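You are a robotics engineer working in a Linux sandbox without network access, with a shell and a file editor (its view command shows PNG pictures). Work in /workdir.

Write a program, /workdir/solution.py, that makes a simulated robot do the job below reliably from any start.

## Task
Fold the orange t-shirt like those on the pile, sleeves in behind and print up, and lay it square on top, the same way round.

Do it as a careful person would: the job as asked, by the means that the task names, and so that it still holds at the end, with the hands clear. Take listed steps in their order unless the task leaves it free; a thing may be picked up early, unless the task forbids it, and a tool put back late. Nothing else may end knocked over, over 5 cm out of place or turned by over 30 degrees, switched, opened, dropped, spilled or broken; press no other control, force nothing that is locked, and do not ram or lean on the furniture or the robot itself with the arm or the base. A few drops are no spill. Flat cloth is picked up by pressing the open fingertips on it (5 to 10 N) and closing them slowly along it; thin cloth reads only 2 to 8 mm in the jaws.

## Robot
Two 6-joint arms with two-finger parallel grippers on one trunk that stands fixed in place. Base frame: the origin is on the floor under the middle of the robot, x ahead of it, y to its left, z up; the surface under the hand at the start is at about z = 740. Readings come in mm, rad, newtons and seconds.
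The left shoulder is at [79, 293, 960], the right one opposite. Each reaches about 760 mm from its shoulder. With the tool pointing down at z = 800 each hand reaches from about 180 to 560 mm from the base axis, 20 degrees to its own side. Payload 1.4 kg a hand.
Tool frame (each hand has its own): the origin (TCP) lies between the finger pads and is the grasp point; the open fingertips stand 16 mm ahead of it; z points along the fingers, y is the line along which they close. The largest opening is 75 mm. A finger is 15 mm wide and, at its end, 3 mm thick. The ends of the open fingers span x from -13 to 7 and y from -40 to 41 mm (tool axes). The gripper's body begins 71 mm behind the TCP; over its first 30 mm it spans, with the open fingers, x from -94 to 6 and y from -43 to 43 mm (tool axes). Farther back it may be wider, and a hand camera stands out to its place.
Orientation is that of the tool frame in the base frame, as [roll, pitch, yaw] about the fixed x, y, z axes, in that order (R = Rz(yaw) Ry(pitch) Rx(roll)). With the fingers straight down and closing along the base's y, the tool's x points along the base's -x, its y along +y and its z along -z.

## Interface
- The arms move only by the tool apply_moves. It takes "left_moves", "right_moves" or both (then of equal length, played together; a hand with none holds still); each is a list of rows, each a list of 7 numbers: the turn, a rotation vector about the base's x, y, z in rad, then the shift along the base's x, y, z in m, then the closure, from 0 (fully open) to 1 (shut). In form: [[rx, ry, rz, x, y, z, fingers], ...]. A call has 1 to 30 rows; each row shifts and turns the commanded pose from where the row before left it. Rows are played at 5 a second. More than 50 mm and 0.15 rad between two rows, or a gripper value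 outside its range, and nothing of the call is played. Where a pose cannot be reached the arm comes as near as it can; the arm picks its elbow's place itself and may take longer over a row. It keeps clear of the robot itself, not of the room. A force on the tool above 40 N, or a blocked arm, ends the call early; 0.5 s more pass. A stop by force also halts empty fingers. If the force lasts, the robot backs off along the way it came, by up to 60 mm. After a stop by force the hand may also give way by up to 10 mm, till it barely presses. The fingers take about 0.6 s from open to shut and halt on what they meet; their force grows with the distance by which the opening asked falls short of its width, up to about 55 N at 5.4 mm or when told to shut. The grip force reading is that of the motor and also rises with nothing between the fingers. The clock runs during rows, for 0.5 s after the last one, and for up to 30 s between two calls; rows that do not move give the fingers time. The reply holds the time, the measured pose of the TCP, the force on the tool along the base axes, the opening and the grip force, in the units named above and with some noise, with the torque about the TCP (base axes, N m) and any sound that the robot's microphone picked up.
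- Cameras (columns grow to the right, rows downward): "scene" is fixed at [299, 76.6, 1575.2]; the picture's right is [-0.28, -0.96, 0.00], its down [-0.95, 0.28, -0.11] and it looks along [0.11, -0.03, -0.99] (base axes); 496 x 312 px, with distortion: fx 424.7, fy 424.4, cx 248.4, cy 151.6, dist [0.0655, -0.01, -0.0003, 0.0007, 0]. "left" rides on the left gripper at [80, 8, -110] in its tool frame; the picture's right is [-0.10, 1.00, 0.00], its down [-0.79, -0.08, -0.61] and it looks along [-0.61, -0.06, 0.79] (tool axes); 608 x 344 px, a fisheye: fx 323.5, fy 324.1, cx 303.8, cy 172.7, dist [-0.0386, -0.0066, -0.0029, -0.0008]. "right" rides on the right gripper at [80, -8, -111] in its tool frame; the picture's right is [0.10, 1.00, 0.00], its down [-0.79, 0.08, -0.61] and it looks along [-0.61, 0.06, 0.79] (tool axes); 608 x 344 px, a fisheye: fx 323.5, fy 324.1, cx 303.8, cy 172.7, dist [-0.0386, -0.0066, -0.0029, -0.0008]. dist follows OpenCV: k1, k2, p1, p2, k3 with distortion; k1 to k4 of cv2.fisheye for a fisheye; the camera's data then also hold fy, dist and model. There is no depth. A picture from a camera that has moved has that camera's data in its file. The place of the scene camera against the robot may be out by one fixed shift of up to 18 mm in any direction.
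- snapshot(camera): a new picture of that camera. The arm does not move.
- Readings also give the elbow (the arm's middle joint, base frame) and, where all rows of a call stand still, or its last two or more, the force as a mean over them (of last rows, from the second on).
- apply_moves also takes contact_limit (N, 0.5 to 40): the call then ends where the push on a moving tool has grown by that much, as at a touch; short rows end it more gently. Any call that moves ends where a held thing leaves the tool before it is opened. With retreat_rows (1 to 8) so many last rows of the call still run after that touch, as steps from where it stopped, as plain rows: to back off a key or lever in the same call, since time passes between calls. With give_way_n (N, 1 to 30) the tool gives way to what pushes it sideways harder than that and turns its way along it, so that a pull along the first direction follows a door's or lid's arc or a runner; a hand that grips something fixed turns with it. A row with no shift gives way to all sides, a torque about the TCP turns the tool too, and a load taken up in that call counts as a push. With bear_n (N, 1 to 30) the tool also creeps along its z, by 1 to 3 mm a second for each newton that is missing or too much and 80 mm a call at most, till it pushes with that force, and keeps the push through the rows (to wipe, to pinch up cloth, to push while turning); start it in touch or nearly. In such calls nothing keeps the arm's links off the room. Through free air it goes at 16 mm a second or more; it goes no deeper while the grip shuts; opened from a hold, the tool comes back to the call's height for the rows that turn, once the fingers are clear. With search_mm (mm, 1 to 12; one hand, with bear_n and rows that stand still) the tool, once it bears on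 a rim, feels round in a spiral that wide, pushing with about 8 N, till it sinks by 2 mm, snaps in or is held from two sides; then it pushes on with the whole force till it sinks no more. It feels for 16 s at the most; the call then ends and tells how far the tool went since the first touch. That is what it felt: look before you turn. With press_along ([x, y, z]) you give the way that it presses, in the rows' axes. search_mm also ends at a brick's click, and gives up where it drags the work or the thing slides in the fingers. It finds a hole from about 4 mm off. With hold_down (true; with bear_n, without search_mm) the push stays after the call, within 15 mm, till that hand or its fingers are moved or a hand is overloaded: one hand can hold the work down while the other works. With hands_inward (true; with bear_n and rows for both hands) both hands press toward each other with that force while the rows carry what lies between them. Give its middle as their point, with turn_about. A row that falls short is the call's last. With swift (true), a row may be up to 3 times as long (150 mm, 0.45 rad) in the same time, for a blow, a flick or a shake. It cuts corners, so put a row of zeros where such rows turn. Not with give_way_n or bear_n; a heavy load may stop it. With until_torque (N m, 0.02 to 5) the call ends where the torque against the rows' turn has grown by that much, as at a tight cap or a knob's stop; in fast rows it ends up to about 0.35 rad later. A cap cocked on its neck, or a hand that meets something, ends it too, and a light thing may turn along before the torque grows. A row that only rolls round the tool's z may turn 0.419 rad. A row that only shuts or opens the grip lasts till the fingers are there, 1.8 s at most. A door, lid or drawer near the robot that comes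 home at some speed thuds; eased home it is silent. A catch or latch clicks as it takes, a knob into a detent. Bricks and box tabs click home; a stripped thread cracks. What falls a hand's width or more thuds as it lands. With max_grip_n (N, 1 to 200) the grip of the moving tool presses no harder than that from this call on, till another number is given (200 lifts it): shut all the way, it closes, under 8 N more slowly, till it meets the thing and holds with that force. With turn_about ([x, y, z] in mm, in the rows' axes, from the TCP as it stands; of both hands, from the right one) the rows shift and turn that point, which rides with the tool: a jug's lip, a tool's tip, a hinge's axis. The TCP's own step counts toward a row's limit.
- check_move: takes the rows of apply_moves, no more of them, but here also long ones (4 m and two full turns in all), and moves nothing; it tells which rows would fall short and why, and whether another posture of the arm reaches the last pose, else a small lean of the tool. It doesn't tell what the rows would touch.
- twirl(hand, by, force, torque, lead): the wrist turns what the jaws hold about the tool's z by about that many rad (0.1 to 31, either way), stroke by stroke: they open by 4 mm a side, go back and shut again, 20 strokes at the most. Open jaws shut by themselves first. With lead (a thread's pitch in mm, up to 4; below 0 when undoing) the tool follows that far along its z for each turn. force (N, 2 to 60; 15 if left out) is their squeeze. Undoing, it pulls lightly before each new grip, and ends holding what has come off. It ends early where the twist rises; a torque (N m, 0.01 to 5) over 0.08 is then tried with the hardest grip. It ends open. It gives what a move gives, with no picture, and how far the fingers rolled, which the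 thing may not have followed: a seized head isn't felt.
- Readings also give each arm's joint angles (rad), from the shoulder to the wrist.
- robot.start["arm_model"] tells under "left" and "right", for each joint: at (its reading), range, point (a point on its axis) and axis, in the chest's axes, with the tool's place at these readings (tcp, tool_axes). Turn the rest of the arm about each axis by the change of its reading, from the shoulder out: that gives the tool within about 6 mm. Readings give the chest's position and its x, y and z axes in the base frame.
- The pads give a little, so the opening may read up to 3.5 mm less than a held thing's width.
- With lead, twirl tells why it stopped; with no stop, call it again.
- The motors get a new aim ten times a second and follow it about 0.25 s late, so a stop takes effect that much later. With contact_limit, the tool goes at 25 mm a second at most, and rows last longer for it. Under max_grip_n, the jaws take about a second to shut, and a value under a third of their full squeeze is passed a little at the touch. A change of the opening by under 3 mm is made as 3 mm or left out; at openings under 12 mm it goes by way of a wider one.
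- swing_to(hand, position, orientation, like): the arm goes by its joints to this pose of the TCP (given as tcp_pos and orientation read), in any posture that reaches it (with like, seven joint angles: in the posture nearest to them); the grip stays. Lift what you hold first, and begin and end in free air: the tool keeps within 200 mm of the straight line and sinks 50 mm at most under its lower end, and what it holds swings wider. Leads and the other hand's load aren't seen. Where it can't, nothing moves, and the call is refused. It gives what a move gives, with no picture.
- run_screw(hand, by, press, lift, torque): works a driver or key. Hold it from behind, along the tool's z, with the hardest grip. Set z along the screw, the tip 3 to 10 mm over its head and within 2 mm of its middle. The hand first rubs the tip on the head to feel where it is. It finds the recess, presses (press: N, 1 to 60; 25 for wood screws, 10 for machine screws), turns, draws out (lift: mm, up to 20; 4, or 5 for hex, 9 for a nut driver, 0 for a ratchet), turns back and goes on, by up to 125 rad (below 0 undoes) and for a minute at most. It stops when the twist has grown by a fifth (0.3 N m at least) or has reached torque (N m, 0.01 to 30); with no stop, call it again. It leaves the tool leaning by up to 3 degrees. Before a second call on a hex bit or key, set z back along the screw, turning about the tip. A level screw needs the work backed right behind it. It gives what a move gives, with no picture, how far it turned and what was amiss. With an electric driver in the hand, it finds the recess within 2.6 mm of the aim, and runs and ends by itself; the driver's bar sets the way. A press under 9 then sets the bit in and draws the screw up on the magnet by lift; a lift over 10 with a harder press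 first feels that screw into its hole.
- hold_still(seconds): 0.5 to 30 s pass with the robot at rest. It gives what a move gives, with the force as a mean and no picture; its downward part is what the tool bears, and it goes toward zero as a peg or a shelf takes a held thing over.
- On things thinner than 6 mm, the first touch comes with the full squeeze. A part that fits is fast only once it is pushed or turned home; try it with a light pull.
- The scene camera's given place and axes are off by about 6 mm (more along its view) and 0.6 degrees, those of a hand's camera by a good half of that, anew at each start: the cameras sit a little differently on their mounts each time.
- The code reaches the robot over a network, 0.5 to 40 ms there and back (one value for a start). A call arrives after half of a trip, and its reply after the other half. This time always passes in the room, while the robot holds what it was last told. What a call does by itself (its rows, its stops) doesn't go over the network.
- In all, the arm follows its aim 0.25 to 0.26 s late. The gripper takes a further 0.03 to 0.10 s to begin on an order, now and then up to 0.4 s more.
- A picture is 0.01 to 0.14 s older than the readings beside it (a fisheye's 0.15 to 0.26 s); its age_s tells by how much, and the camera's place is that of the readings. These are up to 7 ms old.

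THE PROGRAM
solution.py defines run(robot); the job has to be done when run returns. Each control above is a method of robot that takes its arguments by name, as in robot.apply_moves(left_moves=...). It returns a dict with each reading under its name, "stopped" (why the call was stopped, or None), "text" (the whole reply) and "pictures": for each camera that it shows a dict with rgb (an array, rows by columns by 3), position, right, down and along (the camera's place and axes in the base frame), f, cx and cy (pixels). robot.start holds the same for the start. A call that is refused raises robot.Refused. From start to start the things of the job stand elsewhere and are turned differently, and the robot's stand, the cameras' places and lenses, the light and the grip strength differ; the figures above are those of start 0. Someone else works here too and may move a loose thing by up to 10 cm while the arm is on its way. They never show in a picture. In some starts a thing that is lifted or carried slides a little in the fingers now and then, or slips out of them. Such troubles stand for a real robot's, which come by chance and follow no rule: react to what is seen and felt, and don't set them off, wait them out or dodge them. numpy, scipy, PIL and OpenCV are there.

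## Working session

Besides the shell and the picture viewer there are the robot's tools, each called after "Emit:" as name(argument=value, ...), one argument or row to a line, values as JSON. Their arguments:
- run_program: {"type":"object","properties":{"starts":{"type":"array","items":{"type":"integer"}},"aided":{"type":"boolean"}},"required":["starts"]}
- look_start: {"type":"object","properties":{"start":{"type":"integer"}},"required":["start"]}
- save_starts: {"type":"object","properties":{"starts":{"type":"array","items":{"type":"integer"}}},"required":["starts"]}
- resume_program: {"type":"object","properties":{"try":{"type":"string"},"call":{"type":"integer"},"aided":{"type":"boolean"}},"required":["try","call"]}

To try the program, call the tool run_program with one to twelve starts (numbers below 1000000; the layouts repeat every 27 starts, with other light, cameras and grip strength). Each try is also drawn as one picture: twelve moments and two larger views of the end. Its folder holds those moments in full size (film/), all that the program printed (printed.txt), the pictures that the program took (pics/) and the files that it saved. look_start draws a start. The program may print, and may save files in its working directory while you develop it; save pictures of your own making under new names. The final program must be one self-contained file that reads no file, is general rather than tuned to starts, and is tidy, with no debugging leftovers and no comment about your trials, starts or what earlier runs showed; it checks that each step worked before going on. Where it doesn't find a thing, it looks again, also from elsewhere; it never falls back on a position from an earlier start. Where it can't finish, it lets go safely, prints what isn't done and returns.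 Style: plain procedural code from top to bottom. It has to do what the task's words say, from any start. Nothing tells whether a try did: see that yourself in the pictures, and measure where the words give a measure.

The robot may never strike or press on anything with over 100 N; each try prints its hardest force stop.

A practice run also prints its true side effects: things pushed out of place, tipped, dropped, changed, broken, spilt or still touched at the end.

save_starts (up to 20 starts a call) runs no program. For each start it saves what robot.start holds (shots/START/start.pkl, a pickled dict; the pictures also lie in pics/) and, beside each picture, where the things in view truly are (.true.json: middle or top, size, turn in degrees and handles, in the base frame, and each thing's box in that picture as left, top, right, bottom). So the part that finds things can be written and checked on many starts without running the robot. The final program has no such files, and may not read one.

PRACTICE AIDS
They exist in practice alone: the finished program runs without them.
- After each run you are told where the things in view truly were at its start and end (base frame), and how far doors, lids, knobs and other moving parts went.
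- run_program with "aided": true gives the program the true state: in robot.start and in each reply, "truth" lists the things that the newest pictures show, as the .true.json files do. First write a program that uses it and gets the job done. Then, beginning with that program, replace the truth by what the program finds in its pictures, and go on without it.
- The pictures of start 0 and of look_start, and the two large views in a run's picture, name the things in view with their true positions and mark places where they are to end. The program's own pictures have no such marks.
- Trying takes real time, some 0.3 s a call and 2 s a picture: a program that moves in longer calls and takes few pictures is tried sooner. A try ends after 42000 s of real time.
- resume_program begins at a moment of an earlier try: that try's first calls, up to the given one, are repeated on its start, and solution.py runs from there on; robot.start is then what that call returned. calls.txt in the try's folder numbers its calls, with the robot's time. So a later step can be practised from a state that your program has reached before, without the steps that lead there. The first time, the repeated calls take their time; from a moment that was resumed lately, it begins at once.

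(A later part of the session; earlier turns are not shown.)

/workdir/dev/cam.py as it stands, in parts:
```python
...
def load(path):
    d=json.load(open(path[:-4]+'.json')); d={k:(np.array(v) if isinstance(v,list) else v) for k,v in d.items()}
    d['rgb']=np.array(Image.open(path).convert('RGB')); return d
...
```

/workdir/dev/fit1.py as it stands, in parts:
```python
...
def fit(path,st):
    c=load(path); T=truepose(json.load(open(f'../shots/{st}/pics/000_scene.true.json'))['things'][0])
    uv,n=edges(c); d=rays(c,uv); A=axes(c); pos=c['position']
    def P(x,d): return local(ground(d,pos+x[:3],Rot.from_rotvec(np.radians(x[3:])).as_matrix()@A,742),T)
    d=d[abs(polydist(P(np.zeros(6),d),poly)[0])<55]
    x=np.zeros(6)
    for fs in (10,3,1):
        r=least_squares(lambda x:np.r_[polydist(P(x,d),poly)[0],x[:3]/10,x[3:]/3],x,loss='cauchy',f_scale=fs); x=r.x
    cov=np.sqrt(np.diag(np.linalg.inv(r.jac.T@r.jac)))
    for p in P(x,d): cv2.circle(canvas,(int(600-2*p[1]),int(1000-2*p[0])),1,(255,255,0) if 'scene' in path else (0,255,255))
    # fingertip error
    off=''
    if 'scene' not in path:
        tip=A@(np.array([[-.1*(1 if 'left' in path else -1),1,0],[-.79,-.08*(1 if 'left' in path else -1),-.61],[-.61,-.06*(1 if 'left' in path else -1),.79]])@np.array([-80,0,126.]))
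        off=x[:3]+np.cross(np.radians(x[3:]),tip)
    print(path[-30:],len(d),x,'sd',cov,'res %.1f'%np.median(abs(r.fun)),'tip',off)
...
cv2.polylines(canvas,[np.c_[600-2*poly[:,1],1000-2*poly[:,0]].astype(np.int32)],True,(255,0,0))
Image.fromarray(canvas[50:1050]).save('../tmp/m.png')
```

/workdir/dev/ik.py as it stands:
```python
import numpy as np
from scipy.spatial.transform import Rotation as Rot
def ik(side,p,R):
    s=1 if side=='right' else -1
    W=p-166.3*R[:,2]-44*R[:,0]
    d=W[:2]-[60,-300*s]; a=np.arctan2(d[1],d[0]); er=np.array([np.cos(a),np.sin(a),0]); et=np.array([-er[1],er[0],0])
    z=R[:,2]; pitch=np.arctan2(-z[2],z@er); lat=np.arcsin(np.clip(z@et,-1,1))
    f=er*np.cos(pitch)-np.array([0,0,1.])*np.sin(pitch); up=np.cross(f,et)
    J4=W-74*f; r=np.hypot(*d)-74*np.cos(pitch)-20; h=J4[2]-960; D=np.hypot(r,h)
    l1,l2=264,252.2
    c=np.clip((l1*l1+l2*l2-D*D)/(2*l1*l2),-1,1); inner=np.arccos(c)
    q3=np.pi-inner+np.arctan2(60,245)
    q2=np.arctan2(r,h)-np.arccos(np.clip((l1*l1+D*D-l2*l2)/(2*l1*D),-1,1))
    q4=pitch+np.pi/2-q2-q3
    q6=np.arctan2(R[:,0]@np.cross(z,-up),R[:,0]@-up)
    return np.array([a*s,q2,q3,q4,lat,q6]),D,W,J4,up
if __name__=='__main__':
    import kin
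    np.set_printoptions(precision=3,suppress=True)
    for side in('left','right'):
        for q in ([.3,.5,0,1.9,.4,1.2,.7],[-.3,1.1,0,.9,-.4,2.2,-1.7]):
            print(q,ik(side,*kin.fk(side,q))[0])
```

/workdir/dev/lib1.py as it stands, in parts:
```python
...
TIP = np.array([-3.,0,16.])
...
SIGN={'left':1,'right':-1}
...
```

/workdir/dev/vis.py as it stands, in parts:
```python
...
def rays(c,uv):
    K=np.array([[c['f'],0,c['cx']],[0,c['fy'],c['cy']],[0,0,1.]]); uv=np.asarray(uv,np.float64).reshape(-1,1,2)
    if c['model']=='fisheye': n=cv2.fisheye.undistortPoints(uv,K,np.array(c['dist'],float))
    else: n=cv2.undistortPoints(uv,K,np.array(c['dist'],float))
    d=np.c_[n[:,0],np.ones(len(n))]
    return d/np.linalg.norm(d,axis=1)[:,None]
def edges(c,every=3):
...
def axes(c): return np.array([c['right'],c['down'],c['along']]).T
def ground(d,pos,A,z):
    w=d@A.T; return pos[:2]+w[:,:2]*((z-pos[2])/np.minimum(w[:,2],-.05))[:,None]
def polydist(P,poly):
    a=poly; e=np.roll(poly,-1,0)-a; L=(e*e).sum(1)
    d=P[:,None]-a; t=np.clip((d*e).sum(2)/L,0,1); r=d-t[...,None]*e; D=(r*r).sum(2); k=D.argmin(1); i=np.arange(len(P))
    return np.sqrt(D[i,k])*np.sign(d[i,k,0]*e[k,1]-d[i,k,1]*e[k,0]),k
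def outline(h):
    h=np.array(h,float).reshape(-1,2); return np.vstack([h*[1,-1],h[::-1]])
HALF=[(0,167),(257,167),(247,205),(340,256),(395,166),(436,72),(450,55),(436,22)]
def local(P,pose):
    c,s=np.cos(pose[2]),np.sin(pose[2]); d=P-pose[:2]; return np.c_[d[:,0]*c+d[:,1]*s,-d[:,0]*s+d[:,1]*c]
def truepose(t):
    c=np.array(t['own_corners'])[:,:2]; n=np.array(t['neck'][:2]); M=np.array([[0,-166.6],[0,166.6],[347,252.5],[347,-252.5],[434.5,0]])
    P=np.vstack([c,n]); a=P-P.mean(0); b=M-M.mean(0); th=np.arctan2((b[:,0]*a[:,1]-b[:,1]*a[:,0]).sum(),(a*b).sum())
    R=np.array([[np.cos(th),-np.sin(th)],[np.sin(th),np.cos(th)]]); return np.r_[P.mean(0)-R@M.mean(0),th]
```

```bash
cd /workdir/dev; cat > cal1.py <<'EOF'
from vis import *; import json,glob,pickle,kin
from ik import ik
from scipy.optimize import least_squares
np.set_printoptions(precision=2,suppress=True,linewidth=220)
poly=outline(HALF)
for st in range(14):
  s0=pickle.load(open(f'../shots/{st}/start.pkl','rb'))
  for s in('left','right'):
    r=s0; q=r[s+'_joint angles']; P,A=kin.fk(s,q)
    R=Rot.from_euler('xyz',r[s+'_orientation']).as_matrix()
    c=r['pictures'][s]
    print(st,s,P-r[s+'_tcp_pos'],np.degrees(Rot.from_matrix(A@R.T).as_rotvec()),R.T@(np.array(c['position'])-r[s+'_tcp_pos']),np.degrees(Rot.from_matrix(R.T@axes(c)).as_rotvec()), np.array(q), ik(s,np.array(r[s+'_tcp_pos']),R)[0])
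print(s0['arm_model'])
EOF
python3 cal1.py; cat ../runs/007_start0/calls.txt | head -20 | cut -c1-200
```

```text
0 left [-0.24 -0.46  0.32] [-0.05 -0.05 -0.14] [  79.65    6.98 -109.42] [-28.5  -31.36  91.83] [0.36 0.35 0.   1.51 1.27 1.58 0.36] [ 0.36  0.36  1.51  1.27  0.01 -0.36]
0 right [0.29 0.35 0.09] [ 0.03 -0.02 -0.04] [  80.35   -6.55 -111.84] [-30.61 -27.7   81.21] [0.71 0.17 0.   1.48 1.49 1.58 0.7 ] [ 0.71  0.17  1.48  1.48 -0.01  0.7 ]
1 left [ 0.08 -0.37  0.04] [ 0.01 -0.04 -0.14] [  79.61    7.71 -110.09] [-28.43 -31.39  91.76] [0.52 0.23 0.   1.56 1.34 1.56 0.51] [ 0.52  0.23  1.56  1.34 -0.01 -0.51]
1 right [0.07 0.19 0.27] [-0.01 -0.01  0.02] [  80.83   -7.12 -111.98] [-30.51 -27.65  81.04] [0.56 0.3  0.   1.58 1.25 1.56 0.56] [0.56 0.3  1.58 1.25 0.01 0.55]
2 left [0.12 0.   0.54] [ 0.04 -0.02  0.03] [  79.99    8.22 -110.33] [-28.41 -31.24  91.89] [0.21 0.38 0.   1.48 1.28 1.56 0.21] [ 0.21  0.38  1.48  1.28 -0.01 -0.21]
2 right [-0.36  0.14 -0.18] [0.01 0.03 0.02] [  81.16   -8.05 -111.51] [-30.58 -27.73  81.22] [0.57 0.32 0.   1.56 1.26 1.56 0.56] [0.57 0.32 1.56 1.26 0.01 0.56]
3 left [ 0.28 -0.05  0.49] [-0.05  0.02 -0.03] [  80.62    8.29 -110.5 ] [-28.37 -31.27  91.82] [0.77 0.29 0.   1.51 1.33 1.56 0.76] [ 0.77  0.29  1.51  1.33 -0.01 -0.77]
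3 right [-0.51  0.49 -0.3 ] [0.05 0.09 0.02] [  80.78   -8.31 -111.52] [-30.56 -27.66  81.17] [0.23 0.17 0.   1.75 1.22 1.56 0.23] [0.23 0.17 1.75 1.22 0.01 0.23]
4 left [ 0.02 -0.43  0.11] [-0.   -0.03 -0.1 ] [  80.86    7.45 -110.  ] [-28.54 -31.38  91.72] [0.28 0.23 0.   1.59 1.31 1.58 0.28] [ 0.28  0.23  1.59  1.31  0.01 -0.28]
4 right [-0.28 -0.36 -0.24] [-0.02  0.06  0.02] [  79.48   -7.89 -111.57] [-30.66 -27.65  81.05] [0.6  0.37 0.   1.5  1.27 1.57 0.59] [ 0.6   0.37  1.49  1.27 -0.    0.59]
5 left [ 0.36 -0.07  0.14] [-0.11 -0.13 -0.03] [  80.42    7.56 -110.15] [-28.36 -31.38  91.81] [0.61 0.38 0.   1.47 1.28 1.56 0.6 ] [ 0.61  0.39  1.47  1.28 -0.01 -0.6 ]
5 right [-0.2  -0.03  0.17] [ 0.05 -0.07 -0.04] [  80.04   -7.32 -111.51] [-30.57 -27.68  81.16] [0.48 0.16 0.   1.64 1.34 1.56 0.47] [0.48 0.16 1.64 1.34 0.01 0.47]
6 left [ 0.39 -0.13  0.11] [ 0.04  0.01 -0.03] [  80.09    8.13 -110.43] [-28.37 -31.28  91.69] [0.74 0.24 0.   1.54 1.36 1.57 0.74] [ 0.74  0.24  1.54  1.35 -0.   -0.74]
6 right [-0.12 -0.12  0.17] [-0.1  -0.06  0.02] [  80.93   -8.31 -111.37] [-30.52 -27.77  81.04] [0.35 0.34 0.   1.54 1.28 1.57 0.35] [0.35 0.34 1.54 1.28 0.01 0.35]
7 left [-0.14  0.16 -0.06] [ 0.12  0.09 -0.03] [  80.71    7.53 -110.46] [-28.4  -31.24  91.78] [0.74 0.24 0.   1.54 1.35 1.56 0.74] [ 0.74  0.24  1.55  1.35 -0.01 -0.74]
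7 right [-0.12  0.01 -0.08] [-0.05  0.06  0.02] [  79.89   -8.11 -111.53] [-30.53 -27.58  81.06] [0.38 0.38 0.   1.49 1.28 1.56 0.38] [0.38 0.38 1.49 1.27 0.01 0.38]
8 left [-0.05 -0.32  0.44] [-0.11 -0.08 -0.03] [  80.79    7.77 -110.38] [-28.35 -31.34  91.73] [0.52 0.25 0.   1.66 1.23 1.56 0.52] [ 0.52  0.25  1.66  1.23 -0.01 -0.52]
8 right [ 0.24  0.02 -0.12] [-0.01 -0.02 -0.03] [  79.95   -7.48 -111.49] [-30.49 -27.68  81.06] [0.76 0.27 0.   1.46 1.4  1.56 0.75] [0.76 0.27 1.46 1.4  0.01 0.75]
9 left [-0.13  0.3   0.26] [ 0.04 -0.01  0.03] [  80.54    8.75 -110.11] [-28.51 -31.39  91.71] [0.59 0.36 0.   1.5  1.27 1.57 0.59] [ 0.59  0.36  1.5   1.27 -0.   -0.59]
9 right [-0.06  0.32  0.11] [ 0.12 -0.02 -0.02] [  80.83   -8.81 -111.64] [-30.63 -27.75  81.07] [0.53 0.25 0.   1.65 1.23 1.56 0.53] [0.53 0.25 1.65 1.23 0.01 0.53]
10 left [ 0.09 -0.19 -0.2 ] [-0.06  0.06 -0.09] [  80.44    8.54 -110.3 ] [-28.26 -31.36  91.68] [0.51 0.22 0.   1.44 1.48 1.56 0.5 ] [ 0.51  0.22  1.44  1.48 -0.01 -0.5 ]
10 right [ 0.09 -0.1  -0.25] [-0.08 -0.   -0.04] [  80.45   -8.45 -111.22] [-30.39 -27.67  81.05] [0.36 0.34 0.   1.53 1.26 1.56 0.36] [0.36 0.34 1.53 1.26 0.01 0.36]
11 left [ 0.39 -0.01 -0.21] [-0.02  0.09  0.02] [  80.28    8.46 -110.1 ] [-28.35 -31.26  91.86] [0.23 0.16 0.   1.56 1.41 1.57 0.23] [ 0.23  0.16  1.56  1.41 -0.   -0.23]
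11 right [ 0.01 -0.05  0.05] [-0.01 -0.05  0.02] [  80.81   -8.49 -111.54] [-30.58 -27.63  81.17] [0.78 0.31 0.   1.57 1.25 1.58 0.77] [ 0.78  0.31  1.57  1.25 -0.    0.77]
12 left [-0.18 -0.04  0.17] [-0.    0.07  0.03] [  79.74    7.98 -110.12] [-28.37 -31.38  91.78] [0.68 0.13 0.   1.52 1.49 1.58 0.68] [ 0.68  0.13  1.52  1.49  0.01 -0.68]
12 right [-0.15  0.39 -0.15] [ 0.02  0.09 -0.09] [  81.05   -7.27 -111.58] [-30.45 -27.74  81.16] [0.39 0.39 0.   1.47 1.28 1.56 0.38] [0.39 0.39 1.47 1.28 0.01 0.38]
13 left [-0.16  0.01  0.29] [-0.05 -0.01  0.03] [  81.76    7.44 -109.97] [-28.44 -31.35  91.72] [0.78 0.32 0.   1.56 1.25 1.57 0.78] [ 0.78  0.32  1.56  1.25  0.   -0.78]
13 right [ 0.31  0.04 -0.26] [ 0.08 -0.03 -0.15] [  79.75   -7.57 -111.69] [-30.62 -27.69  81.13] [0.18 0.1  0.   1.71 1.33 1.56 0.19] [0.19 0.1  1.71 1.33 0.01 0.19]
{'left': {'at': [0.78156, 0.3194, 0.0, 1.55963, 1.25297, 1.57411, 0.77632], 'range': [[-2.58309, 3.01942], [-1.53589, 2.05949], [0.0, 0.0], [0.03491, 3.05433], [-1.53589, 1.53589], [0.03491, 3.10669], [-2.05949, 2.05949]], 'point': [[60.0, 300.0, -40.9], [74.2, 285.9, 0.0], [74.2, 285.9, 0.0], [133.0, 227.5, 250.6], [311.6, 50.2, 233.5], [340.2, 21.9, 159.8], [312.5, 49.6, 124.2]], 'axis': [[0.0, 0.0, -1.0], [0.7044, 0.7098, 0.0], [0.0, 0.0, 0.0], [0.7044, 0.7098, 0.0], [0.7044, 0.7098, 0.0], [0.7098, -0.7044, 0.0094], [-0.009, 0.0043, 1.0]], 'slides': [False, False, False, False, False, False, False], 'tcp': [269.7, 49.3, -7.2], 'tool_axes': [[-0.9999, 0.0052, -0.009], [0.0053, 1.0, -0.0043], [0.009, -0.0043, -1.0]]}, 'right': {'at': [0.18588, 0.10053, 0.0, 1.70641, 1.32732, 1.56102, 0.18605], 'range': [[-2.58309, 3.01942], [-1.53589, 2.05949], [0.0, 0.0], [0.03491, 3.05433], [-1.53589, 1.53589], [0.03491, 3.10669], [-2.05949, 2.05949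]], 'point': [[60.0, -300.0, -40.9], [79.7, -296.3, 0.0], [79.7, -296.3, 0.0], [105.7, -291.4, 262.7], [353.6, -244.8, 263.7], [392.9, -237.4, 190.0], [354.3, -244.3, 154.4]], 'axis': [[0.0, 0.0, 1.0], [-0.1848, 0.9828, 0.0], [0.0, 0.0, 0.0], [-0.1848, 0.9828, 0.0], [-0.1848, 0.9828, 0.0], [-0.9828, -0.1848, -0.0075], [0.0056, 0.011, -0.9999]], 'slides': [False, False, False, False, False, False, False], 'tcp': [311.0, -242.9, 23.2], 'tool_axes': [[-1.0, 0.0002, -0.0056], [0.0001, 0.9999, 0.011], [0.0056, 0.011, -0.9999]]}}
1 0.1 s snapshot
2 0.1 s snapshot
3 0.1 s snapshot
4 2.5 s apply_moves
5 2.5 s snapshot
6 4.8 s apply_moves
7 5.5 s apply_moves
8 5.6 s snapshot
9 7.6 s apply_moves
10 8.3 s apply_moves
11 8.3 s snapshot
12 11.7 s apply_moves
13 12.4 s apply_moves
14 12.4 s snapshot
15 16.1 s apply_moves
16 16.8 s apply_moves
17 16.8 s snapshot
18 20.2 s apply_moves
19 20.9 s apply_moves
20 20.9 s snapshot
```

```bash
cd /workdir/dev; cat > cal2.py <<'EOF'
from vis import *; import json,glob,pickle,sys
from scipy.optimize import least_squares
np.set_printoptions(precision=1,suppress=True,linewidth=220)
poly=outline(HALF); Z=np.array([0,0,1.]); SIGN={'left':1,'right':-1}; TIP=np.array([-3.,0,16.])
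def joints(side,p,R):
    W=p-166.3*R[:,2]-44*R[:,0]; B=np.array([60,300.*SIGN[side],960])
    er=(W-B)*[1,1,0]; er/=np.linalg.norm(er); et=np.cross(Z,er)
    f=R[:,2]-et*(R[:,2]@et); f/=np.linalg.norm(f)
    J4=W-74*f; J2=B+20*er; d=J4-J2; D=np.linalg.norm(d); d/=D
    a=(264**2-252.2**2+D*D)/(2*D); J3=J2+a*d+np.sqrt(max(264**2-a*a,0))*np.cross(d,et)
    return np.array([B,J2,J3,J4,W,W]),np.array([Z,et,et,et,np.cross(f,et),R[:,2]])
def bend(pts,ax,dq):
    R=np.eye(3); t=np.zeros(3)
    for p,a,d in zip(pts,ax,np.radians(dq)):
        Ri=cv2.Rodrigues(a*d)[0]; t=t+R@(p-Ri@p); R=R@Ri
    return R,t
def gather(st):
    D=pickle.load(open(f'../runs/007_start{st}/cal.pkl','rb')); s0=pickle.load(open(f'../shots/{st}/start.pkl','rb'))
    T=truepose(json.load(open(f'../shots/{st}/pics/000_scene.true.json'))['things'][0])
    out={}
    for s in SIGN:
        R=Rot.from_euler('xyz',s0[s+'_orientation']).as_matrix(); c=s0['pictures'][s]
        mp=np.array([80.4,7.9,-110.2] if s=='left' else [80.4,-7.8,-111.5]); mR=R.T@axes(c); L=[]
        for k,v in D.items():
            if not k.startswith(s): continue
            c=v['pic']; A=axes(c); R=Rot.from_matrix(A@mR.T).as_matrix(); p=np.array(c['position'])-R@mp
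            uv,n=edges(c,4)
            if len(uv)<5: continue
            pts,ax=joints(s,p,R)
            L.append(dict(name=k,d=rays(c,uv),A=A,pos=np.array(c['position']),p=p,R=R,pts=pts,ax=ax,c=c,uv=uv))
        out[s]=L
    return T,out
def torque(v):
    # gravity lever arms
    pts,ax=v['pts'],v['ax']; m=[(1.2,(pts[1]+pts[2])/2,1),(1.0,(pts[2]+pts[3])/2,2),(.45,(pts[3]+pts[4])/2,3),(.35,pts[4],4),(.8,pts[4]+70*v['R'][:,2],5)]
    return np.array([sum(w*np.cross(c-pts[i],-Z)@ax[i] for w,c,j in m if j>=i)*.00981 for i in range(6)])
def campose(v,x):
    dq=x[:6].copy()
    if len(x)>12: dq[1:5]+=x[12:16]*v['tq'][1:5]
    R,t=bend(v['pts'],v['ax'],dq)
    return R@(v['pos']+v['R']@x[6:9])+t,R@v['A']@cv2.Rodrigues(np.radians(x[9:12]))[0],R@(v['p']+v['R']@TIP)+t
def res(v,x,T):
    pos,A,_=campose(v,x); g=ground(v['d'],pos,A,742); return polydist(local(g,T),poly)[0],np.linalg.norm(np.c_[g,np.full(len(g),742)]-pos,axis=1)
if __name__=='__main__':
  for st in (0,1,3,4,5,6,8,9,11,13):
    T,out=gather(st)
    for s,L in out.items():
        for v in L: v['tq']=torque(v)
        for n in (12,16):
            x=np.zeros(n); pri=np.r_[[2]*6,[2.5]*3,[.3]*3,[.3,.3,1,1]][:n]
            for fs,gate in ((10,60),(3,25),(1,10)):
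                LL=[]
                for v in L:
                    r,dist=res(v,x,T); k=(abs(r)<gate*np.maximum(dist/300,.6)); LL.append(dict(v,d=v['d'][k],w=250/np.maximum(dist[k],200)))
                rr=least_squares(lambda x:np.r_[np.concatenate([res(v,x,T)[0]*v['w'] for v in LL]),3*x/pri],x,loss='soft_l1',f_scale=fs,max_nfev=15); x=rr.x
            print(st,s[0],x,'res',np.array([np.median(abs(res(v,x,T)[0]*v['w'])) if len(v['d']) else -1 for v in LL]))
EOF
time python3 cal2.py
```

```text
0 l [-0.2  0.7 -0.9  1.4  1.7  0.4  3.2  3.1 -7.6 -0.1  0.1  0. ] res [0.6 0.7 2.  0.8 0.4 5.1 0.7 1.  4.1 1.7]
0 l [-0.4 -1.4 -0.3  1.9  1.9  0.2  1.3  2.1 -1.1  0.2  0.2  0.   0.1 -0.1  1.4  2.2] res [0.5 0.5 0.8 0.7 0.4 3.1 0.5 0.6 3.1 2. ]
0 r [ 0.4  0.8 -0.9  1.  -1.7  1.8 -2.   2.8  3.7 -0.6 -0.1 -0.1] res [0.6 1.2 0.9 0.3 0.4 2.7 0.5 0.5 1.1 0.7 0.4 2.7 0.8]
0 r [ 0.4 -0.3 -0.8  1.2 -1.7  1.9 -2.7  2.9  7.6 -0.5 -0.1 -0.1  0.   0.   0.7  0. ] res [0.3 1.4 0.4 0.2 0.5 2.3 0.3 0.5 0.8 0.4 0.4 2.6 0.6]
1 l [ 0.3  1.  -1.   1.3  0.3  0.4  0.5  1.5 -3.  -0.6  0.3  0.1] res [0.7 0.4 0.5 0.3 0.6 4.6 1.4 0.4 2.4 1.3]
1 l [ 0.2 -0.5 -0.4  0.8  0.3  0.3 -0.8 -0.2 -1.3 -0.5  0.6  0.2  0.1  0.1 -0.1 -0.5] res [0.8 0.2 0.7 0.4 0.7 4.8 1.5 0.5 3.3 1.4]
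1 r [-0.1  0.5  0.3 -1.1 -0.4  1.1  4.5 -0.3 -2.1 -0.9  0.3  0.6] res [0.5 0.4 1.  0.6 1.8 3.2 0.6 0.9 2.8 0.5 1.  3.  1.1]
1 r [-0.  -0.9  0.8 -1.6 -0.4  1.8  2.4  0.8 -2.9 -0.8  0.5  0.1  0.1  0.1 -0.7 -3.1] res [0.5 0.6 0.6 0.5 1.  2.8 0.5 0.5 1.6 0.4 0.8 2.9 0.4]
3 l [ 1.1  1.9 -2.5  4.  -0.  -0.3 -2.  -2.3 -7.6 -0.   0.5  0.4] res [0.6 0.8 2.1 0.3 0.3 5.  0.6 0.3 1.1 2.2]
3 l [ 1.   0.7 -1.8  4.4  0.1 -0.3 -3.4 -3.  -4.1  0.3  0.5  0.5  0.1 -0.1  0.5  2.1] res [0.4 0.4 2.  0.4 0.3 5.8 0.5 0.3 1.1 2.6]
3 r [ 0.2  0.9 -0.5  0.1 -1.5  0.9  4.9  0.7 -3.4 -0.8 -0.2 -0.1] res [0.9 0.8 0.7 0.5 1.1 2.8 0.4 1.6 3.7 1.  1.7 3.1 1.4]
3 r [ 0.2  1.4 -1.  -1.  -1.5  1.1  4.2  1.2 -8.4 -0.8 -0.3 -0.2 -0.   0.3 -0.4 -3.9] res [0.8 0.8 0.8 0.3 0.9 3.2 0.5 0.7 2.2 1.1 1.3 2.8 1. ]
4 l [ 0.5  0.5  0.2 -1.2 -1.7  2.3  3.5 -0.2 -2.6 -0.7 -0.1 -0. ] res [0.8 0.3 0.9 1.1 1.2 2.2 0.5 1.2 1.2 0.8]
4 l [ 0.3 -1.8  1.2 -1.  -1.5  2.   1.1 -1.3  2.4 -0.6 -0.   0.   0.1 -0.   0.1  0.2] res [0.7 0.5 0.7 0.3 0.7 2.6 0.5 0.8 1.3 0.6]
4 r [-2.   2.9 -2.8  4.2  1.4  4.  -3.6  0.3 -0.2 -0.2 -0.1 -0.1] res [ 1.1  1.7  1.6  1.3  1.8  5.5  0.7  1.   2.   3.2  1.6 -1.   1.8]
4 r [-1.9  3.7 -2.9  3.2  1.4  4.1 -3.2  3.  -6.8 -0.5 -0.4 -0.2 -0.   0.2 -1.8 -4.7] res [ 0.9  2.   1.4  1.5  1.3  4.9  1.2  0.9  1.6  2.1  1.  -1.   1.7]
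5 l [-0.1  0.3 -0.4 -0.   0.7  0.7  6.1  1.9 -3.4 -0.7 -0.1 -0.1] res [0.4 0.3 0.9 0.9 0.6 2.7 0.3 0.4 2.7 0.6]
5 l [-0.2 -2.5  0.8  0.1  0.7  0.4  3.4  0.2  3.1 -0.4  0.1  0.1  0.1 -0.1  0.8  0.8] res [0.2 0.3 0.8 0.8 0.5 1.9 0.4 0.5 3.2 1.3]
5 r [ 0.1  0.3  0.3 -1.4  0.8 -4.7  6.9 -1.3 -3.4 -0.5 -0.1 -0.1] res [0.6 0.2 0.8 0.4 0.7 1.3 0.6 0.7 1.2 0.9 0.3 0.7 0.8]
5 r [ 0.2 -1.6  0.9 -1.2  0.8 -4.6  5.  -0.6  1.9 -0.4 -0.2 -0.1  0.1 -0.   0.7  0.4] res [0.5 0.4 0.6 0.5 0.6 1.  0.3 0.4 1.  0.5 0.4 0.7 0.6]
6 l [ 2.   1.6 -1.2  1.4 -2.7 -1.5  2.8 -0.4 -9.5 -0.6  0.1  0.1] res [0.8 0.5 1.  0.3 0.9 4.6 0.5 1.3 1.8 0.9]
6 l [ 2.   1.  -1.3  0.9 -2.8 -1.5  2.8 -0.8 -8.1 -0.7  0.2  0.1  0.   0.2  0.1  0.3] res [0.7 0.2 0.9 0.4 0.8 3.8 0.5 0.5 2.2 0.9]
6 r [ 1.4 -0.9  2.3 -5.4 -0.8 -0.3 11.1 -4.4 -9.1 -0.2  0.1  0.1] res [ 0.8  1.4  0.8  1.   1.9  2.1  0.8  0.9  0.8  1.9  1.6 -1.   1.8]
6 r [ 1.7 -4.5  3.1 -5.3 -0.9  0.2  7.6 -2.   1.2 -0.4 -0.1  0.   0.1  0.2  0.7 -1.4] res [ 1.3  0.5  1.1  0.9  0.5  2.1  0.7  0.4  1.2  0.8  1.1 -1.   2.6]
8 l [ 1.7  4.  -5.1  7.3  1.4 -0.3 -1.9 -4.  -4.9 -0.   0.9  1. ] res [2.8 0.7 2.7 1.2 0.9 4.1 1.4 0.5 1.2 4.3]
8 l [  1.7   7.4  -7.8   6.5   1.3  -0.1   1.7  -0.8 -11.1  -0.7   0.6   0.5  -0.2   0.5  -0.1  -3.7] res [2.2 0.5 1.8 2.3 1.  3.7 1.8 0.6 0.7 3.9]
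8 r [-0.5  1.   0.3 -1.   0.3  4.7  2.5 -1.6 -6.1 -0.6  0.1  0.2] res [ 0.6  1.2  1.4  1.   2.5  2.9  0.6  2.3  1.7  1.1  1.4 -1.   1.7]
8 r [-0.4 -1.9  1.8 -1.   0.5  5.1 -0.6  2.8 -2.5 -0.6 -0.1 -0.1  0.2 -0.  -1.2 -2.7] res [ 0.7  1.2  0.9  0.4  1.5  1.7  0.4  2.2  2.1  0.7  0.9 -1.   0.9]
9 l [-0.3  0.1  0.6 -2.1 -0.2  5.8  2.7 -0.1 -0.7 -0.3  0.3  0.3] res [0.5 0.4 1.4 0.7 1.3 1.9 0.9 2.7 2.7 0.8]
9 l [-0.4 -1.3  0.5 -2.7 -0.3  5.   0.6 -0.4  2.8 -0.4  0.2  0.9  0.   0.3  0.6 -1.5] res [0.7 0.5 1.1 0.5 0.9 1.9 0.9 1.4 2.7 0.8]
9 r [ -2.7   2.4  -3.4   5.7   1.6  -5.  -10.2   2.4   5.3   0.2  -0.1  -0.6] res [1.1 1.1 3.4 1.5 0.8 4.7 0.6 0.4 2.2 3.  2.3 3.8 7. ]
9 r [-2.5  6.2 -6.1  5.   1.4 -5.4 -6.4  0.6 -3.  -0.7 -0.1 -0.2 -0.2  0.5 -0.7 -3.7] res [1.  0.6 4.4 1.5 0.6 4.5 0.6 0.2 1.9 2.4 1.4 0.2 5.5]
11 l [-0.7  0.2  0.1 -1.2  1.3 -0.4  8.4 -1.3 -7.2 -1.  -0.1 -0. ] res [0.7 0.5 0.8 1.1 1.8 1.5 0.4 0.6 0.9 0.6]
11 l [-0.7 -0.5 -0.1 -1.7  1.3 -0.6  7.5 -1.6 -5.5 -1.1  0.   0.   0.   0.2  0.  -0.5] res [0.7 0.3 0.4 0.8 1.4 1.4 0.3 0.6 1.1 0.7]
11 r [-1.7  1.6 -3.2  5.7 -0.2 -3.2 -3.2  4.5  8.3 -0.8 -0.1 -1.5] res [ 0.8  3.1  1.5  0.7  3.3  2.3  0.4  0.8  0.6  5.4  4.6 -1.   1.7]
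11 r [-1.5  4.1 -4.7  4.5 -0.3 -3.5 -2.9  2.5 -1.4 -1.  -0.1 -1.1 -0.1  0.3 -0.3 -4.9] res [ 0.5  3.1  1.7  0.7  3.6  3.4  0.4  0.7  0.5  4.9  2.8 -1.   2.7]
13 l [ 1.5  1.2 -1.1  2.6 -0.6  1.7 -5.9 -0.2 -1.  -0.8  0.6  1.1] res [0.6 1.1 1.4 1.1 4.6 6.  0.7 0.8 0.4 2.6]
13 l [ 1.4  0.5 -1.7  2.  -0.7  2.1 -7.4 -0.2  0.5 -0.9  0.8  0.8  0.   0.3  0.6 -0.8] res [0.6 0.8 1.5 0.9 2.9 5.9 0.7 0.5 0.4 2.8]
13 r [-1.8  1.3 -1.4  2.7  1.7 -2.7  2.2 -1.1 -0.5 -0.8 -0.3 -0.1] res [0.9 1.3 3.4 1.1 1.5 2.2 0.8 1.  1.  1.4 2.7 4.5 3.2]
13 r [-1.9  3.4 -2.7  1.9  1.8 -2.7  2.7 -0.4 -7.  -0.9 -0.4 -0.1 -0.1  0.3  0.4 -2.4] res [0.8 1.3 1.3 2.4 2.  2.2 1.6 1.3 1.  1.7 1.8 4.  2.7]
real	0m48.652s
user	1m31.686s
sys	0m0.571s
```

```bash
cd /workdir/dev; cat > cal3.py <<'EOF'
from cal2 import *
from PIL import Image
tiles=[]
for st,s in ((0,'left'),(3,'left'),(8,'left'),(9,'right'),(11,'right'),(13,'left')):
    T,out=gather(st); L=out[s]
    x=np.zeros(12); pri=np.r_[[2]*6,[2.5]*3,[.3]*3]
    for fs,gate in ((10,60),(3,25),(1,10)):
        LL=[]
        for v in L:
            r,dist=res(v,x,T); k=(abs(r)<gate*np.maximum(dist/300,.6)); LL.append(dict(v,d=v['d'][k],w=250/np.maximum(dist[k],200)))
        rr=least_squares(lambda x:np.r_[np.concatenate([res(v,x,T)[0]*v['w'] for v in LL]),3*x/pri],x,loss='soft_l1',f_scale=fs,max_nfev=15); x=rr.x
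    can=np.zeros((540,580,3),np.uint8)
    cv2.polylines(can,[np.c_[290-poly[:,1],490-poly[:,0]].astype(np.int32)],True,(110,110,110))
    col=[(255,255,255),(255,0,0),(0,255,0),(80,80,255),(255,255,0),(255,0,255),(0,255,255),(255,150,0),(150,255,150),(200,150,255)]*2
    for v,c in zip(L,col):
        pos,A,_=campose(v,x); g=local(ground(v['d'],pos,A,742),T)
        for p in g:
            if abs(p).max()<600: cv2.circle(can,(int(290-p[1]),int(490-p[0])),0,c)
    for i,(v,c) in enumerate(zip(L,col)): cv2.putText(can,v['name'],(250,200+14*i),0,.4,c)
    tiles.append(can)
Image.fromarray(np.vstack([np.hstack(tiles[:3]),np.hstack(tiles[3:])])).save('../tmp/m.png')
EOF
python3 cal3.py
```

```text
(no output)
```

View /workdir/tmp/m.png

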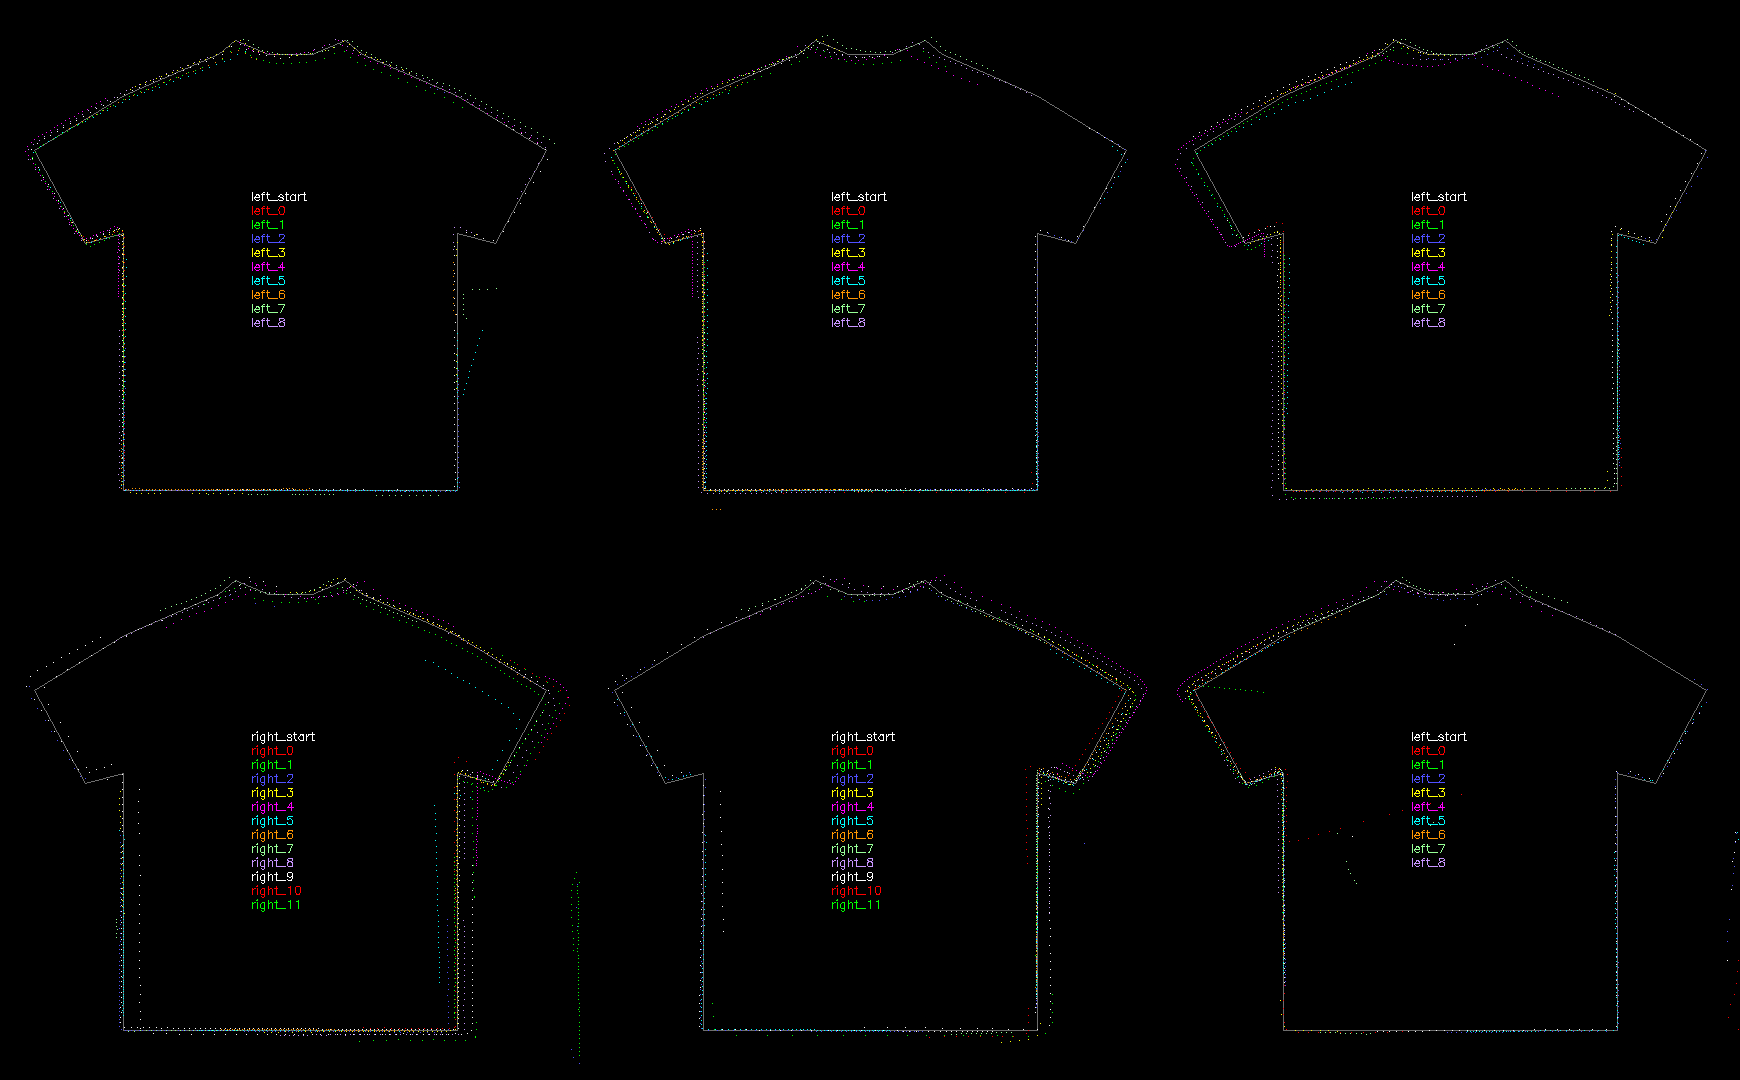

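```bash
cd /workdir/dev; cat > cal4.py <<'EOF'
from cal2 import *
import os
os.environ['OMP_NUM_THREADS']='1'
rv=lambda a:cv2.Rodrigues(np.radians(np.array(a,float)))[0]
def mA(v,x):  # joint offsets + mount
    R,t=bend(v['pts'],v['ax'],x[:6]); return R,R@(v['p']+v['R']@x[6:9])+t
def mB(v,x):  # tool-frame rigid error
    return v['R']@rv(x[:3])@v['R'].T,v['p']+v['R']@x[6:9]+x[3:6]
def mC(v,x):  # base-frame rotation about tcp
    return rv(x[:3]),v['p']+v['R']@x[6:9]+x[3:6]
def mD(v,x):  # joint offsets give rotation only
    R,t=bend(v['pts'],v['ax'],x[:6]); return R,v['p']+v['R']@x[6:9]+x[12:15]
def mE(v,x):  # joint offsets + links
    R,t=bend(v['pts'],v['ax'],x[:6]); return R,R@(v['p']+v['R']@x[6:9])+t+x[12:15]
def mF(v,x):
    R,t=bend(v['pts'],v['ax'],x[:6]); return rv(x[15:18])@R,R@(v['p']+v['R']@x[6:9])+t+x[12:15]
MOD={'A':(mA,[3]*6+[3]*3+[.3]*3),'B':(mB,[3]*3+[5]*3+[3]*3+[.3]*3),'C':(mC,[3]*3+[5]*3+[3]*3+[.3]*3),'D':(mD,[3]*6+[3]*3+[.3]*3+[5]*3),'E':(mE,[3]*6+[3]*3+[.3]*3+[15]*3),'F':(mF,[3]*6+[3]*3+[.3]*3+[15]*3+[3]*3)}
def res(f,v,x,T):
    R,p=f(v,x); pos=p+R@(v['pos']-v['p']); A=R@v['A']@rv(x[9:12]); g=ground(v['d'],pos,A,743); return polydist(local(g,T),poly)[0],np.linalg.norm(np.c_[g,np.full(len(g),742)]-pos,axis=1)
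if __name__=='__main__':
  for st,s in ((0,'left'),(3,'left'),(8,'left'),(9,'right'),(11,'right'),(13,'left'),(6,'right')):
    T,out=gather(st); L=out[s]
    for v in L: v['d']=v['d'][::2]
    for name,(f,pri) in MOD.items():
        x=np.zeros(len(pri))
        for fs,gate in ((10,60),(3,30),(1,15)):
            LL=[]
            for v in L:
                r,dist=res(f,v,x,T); k=(abs(r)<gate*np.maximum(dist/300,.6)); LL.append(dict(v,d=v['d'][k],w=250/np.maximum(dist[k],200)))
            rr=least_squares(lambda x:np.r_[np.concatenate([res(f,v,x,T)[0]*v['w'] for v in LL]),2*x/pri],x,loss='soft_l1',f_scale=fs,max_nfev=12); x=rr.x
        print(st,s[0],name,'%.0f'%rr.cost,x,'res',np.array([np.median(abs(res(f,v,x,T)[0]*v['w'])) if len(v['d']) else -1 for v in LL]))
EOF
time OMP_NUM_THREADS=1 python3 cal4.py
```

```text
0 l A 705 [-0.2  0.7 -1.   1.5  1.7  0.4  3.3  3.3 -8.1 -0.1  0.1  0. ] res [0.7 0.6 1.7 0.8 0.3 5.  0.7 1.  4.2 1.5]
0 l B 1463 [ -1.4   0.1   1.3   1.1  10.4  -7.3   1.5   0.4 -13.2   0.    0.    0. ] res [0.7 2.3 1.4 2.6 2.1 5.3 1.3 3.9 4.  1.5]
0 l C 875 [  2.2  -0.5  -1.    0.8   0.9  -6.4   2.3   2.4 -13.6   0.2   0.5  -0.1] res [1.6 1.5 0.8 2.1 2.  2.3 1.3 0.7 2.7 1.5]
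0 l D 631 [ -0.5   0.6   0.6   0.6   1.7   0.    7.6   6.9 -11.3  -0.5  -0.   -0.1   4.7   0.1  -5.3] res [0.7 0.8 1.1 1.5 1.4 3.9 0.4 0.6 1.4 1.2]
0 l E 422 [-0.8 -0.2  0.9  1.   1.7 -0.2  9.5  5.5 -9.5 -0.7 -0.1 -0.2 12.  -1.7 -1.7] res [0.7 0.2 1.  0.3 0.7 1.4 0.2 0.3 1.7 1.1]
0 l F 353 [ -1.   -0.7   0.7   1.8   1.6   1.3   6.7   3.4 -12.7  -0.2  -0.   -0.   12.2   0.1 -10.4  -0.5  -0.8   1.7] res [0.6 0.4 1.2 0.6 1.  1.3 0.3 0.4 0.8 1. ]
3 l A 742 [ 1.   1.8 -2.6  4.2  0.1 -0.3 -2.9 -2.3 -8.1  0.1  0.4  0.4] res [0.6 0.5 2.3 0.3 0.5 6.6 0.6 0.4 1.4 2.2]
3 l B 1631 [ -2.6   1.2  -0.8  -6.1  15.5 -20.8 -10.2  -9.4 -19.6  -0.   -0.    0. ] res [3.  2.4 1.5 0.9 2.8 7.6 1.2 2.8 2.  0.9]
3 l C 1680 [  2.7   2.3  -0.    2.2   5.4  -8.9  -0.5  -6.5 -12.2  -0.5   1.6   0. ] res [2.  4.9 2.  1.5 3.6 7.6 1.4 0.9 2.6 2.9]
3 l D 1060 [ -0.5   1.6   1.6   1.6  -0.   -1.1   7.2   3.9 -17.5  -0.9  -0.   -0.3  10.    4.  -13.4] res [1.  5.2 1.1 0.6 1.4 5.6 0.9 0.4 2.1 1. ]
3 l E 355 [ -0.1   0.2   0.4   3.4  -0.1  -1.1   5.3   0.1 -12.   -0.5   0.1   0.   18.3  -0.5  -3.6] res [0.5 0.8 1.1 0.3 0.6 1.1 0.1 0.3 0.9 1.1]
3 l F 318 [  0.2   0.6  -0.7   4.3  -0.2  -1.5   1.1   0.2 -15.8   0.2   0.    0.   13.6  -1.2  -8.3  -0.1  -1.   -0.6] res [0.6 1.4 1.1 0.1 0.8 0.9 0.2 0.2 1.  1.1]
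8 l A 1138 [ 1.7  3.8 -5.   7.4  1.4 -0.2 -1.9 -4.1 -4.8 -0.   0.9  0.9] res [2.7 0.8 2.8 1.5 0.8 6.8 1.6 0.4 1.2 4.2]
8 l B 2060 [ -5.1   7.   -1.4 -15.4  48.4 -44.4 -35.4 -28.4 -58.2  -0.    0.   -0. ] res [5.2 1.8 1.3 2.2 2.3 9.8 1.2 3.6 2.8 5.2]
8 l C 2147 [  4.1   3.5  -2.4  -0.8  20.7 -18.2  -5.6 -31.5 -25.3   0.5   4.7  -0.2] res [4.  2.6 1.6 6.1 2.1 4.4 2.7 1.5 4.9 7.8]
8 l D 1833 [ -1.    2.3   2.3   2.3   1.1  -3.2   0.6  -7.8 -21.    0.1   0.4   1.7   8.3  15.3 -19. ] res [2.5 2.2 1.1 4.3 0.6 5.9 2.7 0.5 5.3 5.3]
8 l E 461 [-0.9  0.4 -0.   6.5  1.5 -2.1  7.9 -0.6 -8.8 -0.6  0.1  0.1 30.8  1.6 -8.6] res [1.1 0.5 0.9 0.3 0.5 1.8 0.5 0.3 0.8 1.3]
8 l F 387 [ -0.8   1.1  -1.4   7.7   1.5  -2.9   4.1   0.1 -12.    0.1  -0.   -0.   26.    2.4 -12.   -0.2  -0.9  -1. ] res [1.  1.2 0.9 0.3 0.4 1.2 0.4 0.2 0.5 0.7]
9 r A 1439 [-2.6  2.3 -3.4  5.9  1.5 -5.1 -9.4  3.1  5.2 -0.  -0.2 -0.7] res [1.  1.3 2.9 1.3 0.9 5.1 0.7 0.3 2.  3.5 2.5 3.  6.5]
9 r B 1557 [  3.2   4.6  -3.  -11.5 -25.8 -46.4 -22.1  22.3 -40.9  -0.    0.   -0. ] res [ 2.8  8.8  2.3  0.5  1.   7.1  2.1  0.9  2.6  1.2  6.3 -1.   8.6]
9 r C 1721 [  0.7   5.5  -3.5   7.8 -22.1 -15.1  -9.9  -9.   -7.5  -0.1   4.1  -6.1] res [ 2.   5.1  1.5  1.1  1.7  6.8  4.8  0.7  6.7  0.9 11.6  3.7  5.3]
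9 r D 2127 [  0.4   2.5   2.5   2.5   0.6  -4.7   5.1  -9.9 -15.8  -1.3   0.1   1.6  16.2  -4.7 -22.3] res [1.9 9.1 1.4 2.2 4.9 3.9 4.2 0.8 4.3 3.8 1.9 7.5 1.6]
9 r E 501 [-0.2 -0.1  1.3  4.9  0.6 -3.3  1.9  0.4 -4.2 -0.6  0.3  0.1 29.8  3.5 -7.1] res [0.5 0.3 0.9 0.1 0.7 2.1 0.7 0.2 2.1 0.4 0.6 0.3 1.3]
9 r F 440 [ -0.1  -0.4   1.    5.5   0.5  -4.   -0.9   3.3  -8.6  -0.1   0.   -0.   28.1   1.5 -14.7   0.5  -0.7  -0.8] res [0.6 0.2 1.4 0.3 0.4 1.7 0.7 0.3 1.7 0.6 0.7 0.5 0.8]
11 r A 1159 [-1.7  1.7 -3.2  5.6 -0.2 -3.3 -3.   4.7  6.6 -0.8 -0.2 -1.5] res [ 0.8  3.1  1.2  0.7  3.8  8.4  0.4  0.8  0.7  5.5  4.8 -1.   1.8]
11 r B 1672 [  4.6   0.1  -2.3  -6.5 -16.7   7.1  -3.3   8.1   8.5  -0.    0.   -0. ] res [ 1.2  6.9  3.7  2.4  7.   5.9  5.1  2.   3.2  1.5  5.1 -1.  10.3]
11 r C 1629 [ -2.7   4.8   4.5  13.7 -14.6  -1.5  10.   12.8  -1.6  -2.1  -3.1   0. ] res [ 1.2  4.8  1.2  2.   5.7  5.9  3.2  1.5  0.8  5.9 10.7 -1.   5.3]
11 r D 1371 [  4.1   2.    2.    2.   -0.1   1.1   8.4  -0.6 -24.   -0.6  -0.1  -0.2  19.   -8.6 -23.7] res [ 0.8  5.5  0.8  1.7  7.9  6.5  1.6  1.2  0.6  1.3  2.2 -1.   4.6]
11 r E 609 [ 0.5  0.3  1.2  3.5 -0.8 -2.4  2.4  3.7 -1.8 -0.5 -0.1 -0.3 24.9  2.5  1.1] res [ 0.5  1.3  1.3  0.6  3.5  2.9  0.8  0.7  0.4  1.3  0.8 -1.   1. ]
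11 r F 538 [ 0.5  0.2  0.4  4.6 -0.9 -2.3  0.4  4.4 -5.8  0.  -0.2 -0.5 23.7  2.3 -6.8  0.4 -0.9  0. ] res [ 0.6  0.9  0.4  0.6  3.1  2.9  0.8  0.5  0.5  1.3  1.  -1.   0.5]
13 l A 758 [ 1.4  1.2 -1.1  2.6 -0.5  1.9 -5.3 -0.9 -2.3 -0.8  0.8  0.8] res [0.7 0.9 1.7 1.3 4.5 7.9 0.8 0.7 0.5 2.3]
13 l B 1345 [-2.9 -0.2  1.1 -5.3 11.2 -4.5 -6.7 -1.  -4.9 -0.1 -0.   0. ] res [1.2 6.6 3.4 2.2 5.8 8.2 3.3 2.4 2.3 0.5]
13 l C 1311 [  2.2   2.9  -2.    9.3   7.2 -17.8   5.5   1.1 -16.5  -1.8   1.4  -0.2] res [0.9 8.7 2.2 2.1 9.3 8.7 2.4 1.2 0.8 1.5]
13 l D 965 [ -2.4   1.4   1.4   1.4  -0.6  -1.4   3.9   4.7 -15.6  -1.6  -0.   -0.   10.5   7.8 -16.4] res [0.9 1.8 2.9 1.7 6.4 6.8 1.5 1.2 0.5 0.9]
13 l E 546 [-0.3 -0.   1.   2.6 -0.3  0.7 -1.7  0.6 -5.8 -0.9  0.3  0.1 20.4  0.9 -3.6] res [0.6 1.2 1.8 0.9 4.  3.  1.2 0.9 0.4 1. ]
13 l F 442 [-0.4  0.   0.2  4.2 -0.   1.3 -4.4 -0.2 -6.7 -0.3  0.2  0.1 20.4  0.4 -8.  -1.  -1.2  0.7] res [0.7 2.1 1.3 0.7 3.6 1.6 0.5 0.7 0.4 0.7]
6 r A 933 [ 1.4 -1.   2.3 -5.3 -0.8 -0.3 11.1 -4.4 -9.3 -0.3  0.1  0.1] res [ 0.8  1.4  0.8  1.   1.9  2.   0.8  0.8  0.8  1.8  1.6 -1.   1.9]
6 r B 2549 [ -2.4  -2.8  -1.4   9.   18.9  33.3  18.8 -14.2  28.5   0.   -0.   -0. ] res [ 6.4  3.7  3.1  3.4  2.1  2.8  3.4  0.8  5.1  1.4  5.4 -1.   5.7]
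6 r C 1702 [  0.2  -5.9   0.6 -10.8  13.2  -0.3  -0.3   5.  -12.3   1.9  -0.7   0.1] res [ 2.8  3.5  1.4  3.2  1.8  5.5  0.7  0.8  2.9  0.7  7.3 -1.   3.1]
6 r D 982 [ 0.  -1.8 -1.8 -1.8 -0.8 -0.9  2.9  1.3 -1.   0.4 -0.5 -0.1 -7.8  8.4  7.5] res [ 3.3  2.6  1.7  0.7  0.8  1.   1.5  1.4  1.   0.9  1.1 -1.   1.3]
6 r E 578 [  0.5  -0.2   0.4  -4.3  -0.8  -0.8   7.7  -4.1  -7.2  -0.2   0.    0.1 -11.5   3.2  -0. ] res [ 0.5  0.4  0.8  0.4  1.3  1.8  0.8  0.4  1.5  0.6  0.6 -1.   0.8]
6 r F 458 [  0.6  -0.4  -0.1  -3.5  -1.   -1.5   4.1  -1.8  -8.9   0.2  -0.1  -0.1 -13.7   1.8  -5.4   0.7  -0.6  -0.9] res [ 0.5  0.6  1.3  0.5  0.3  1.8  0.4  0.3  1.1  0.5  1.1 -1.   0.6]
real	0m39.879s
user	0m39.515s
sys	0m0.396s
```

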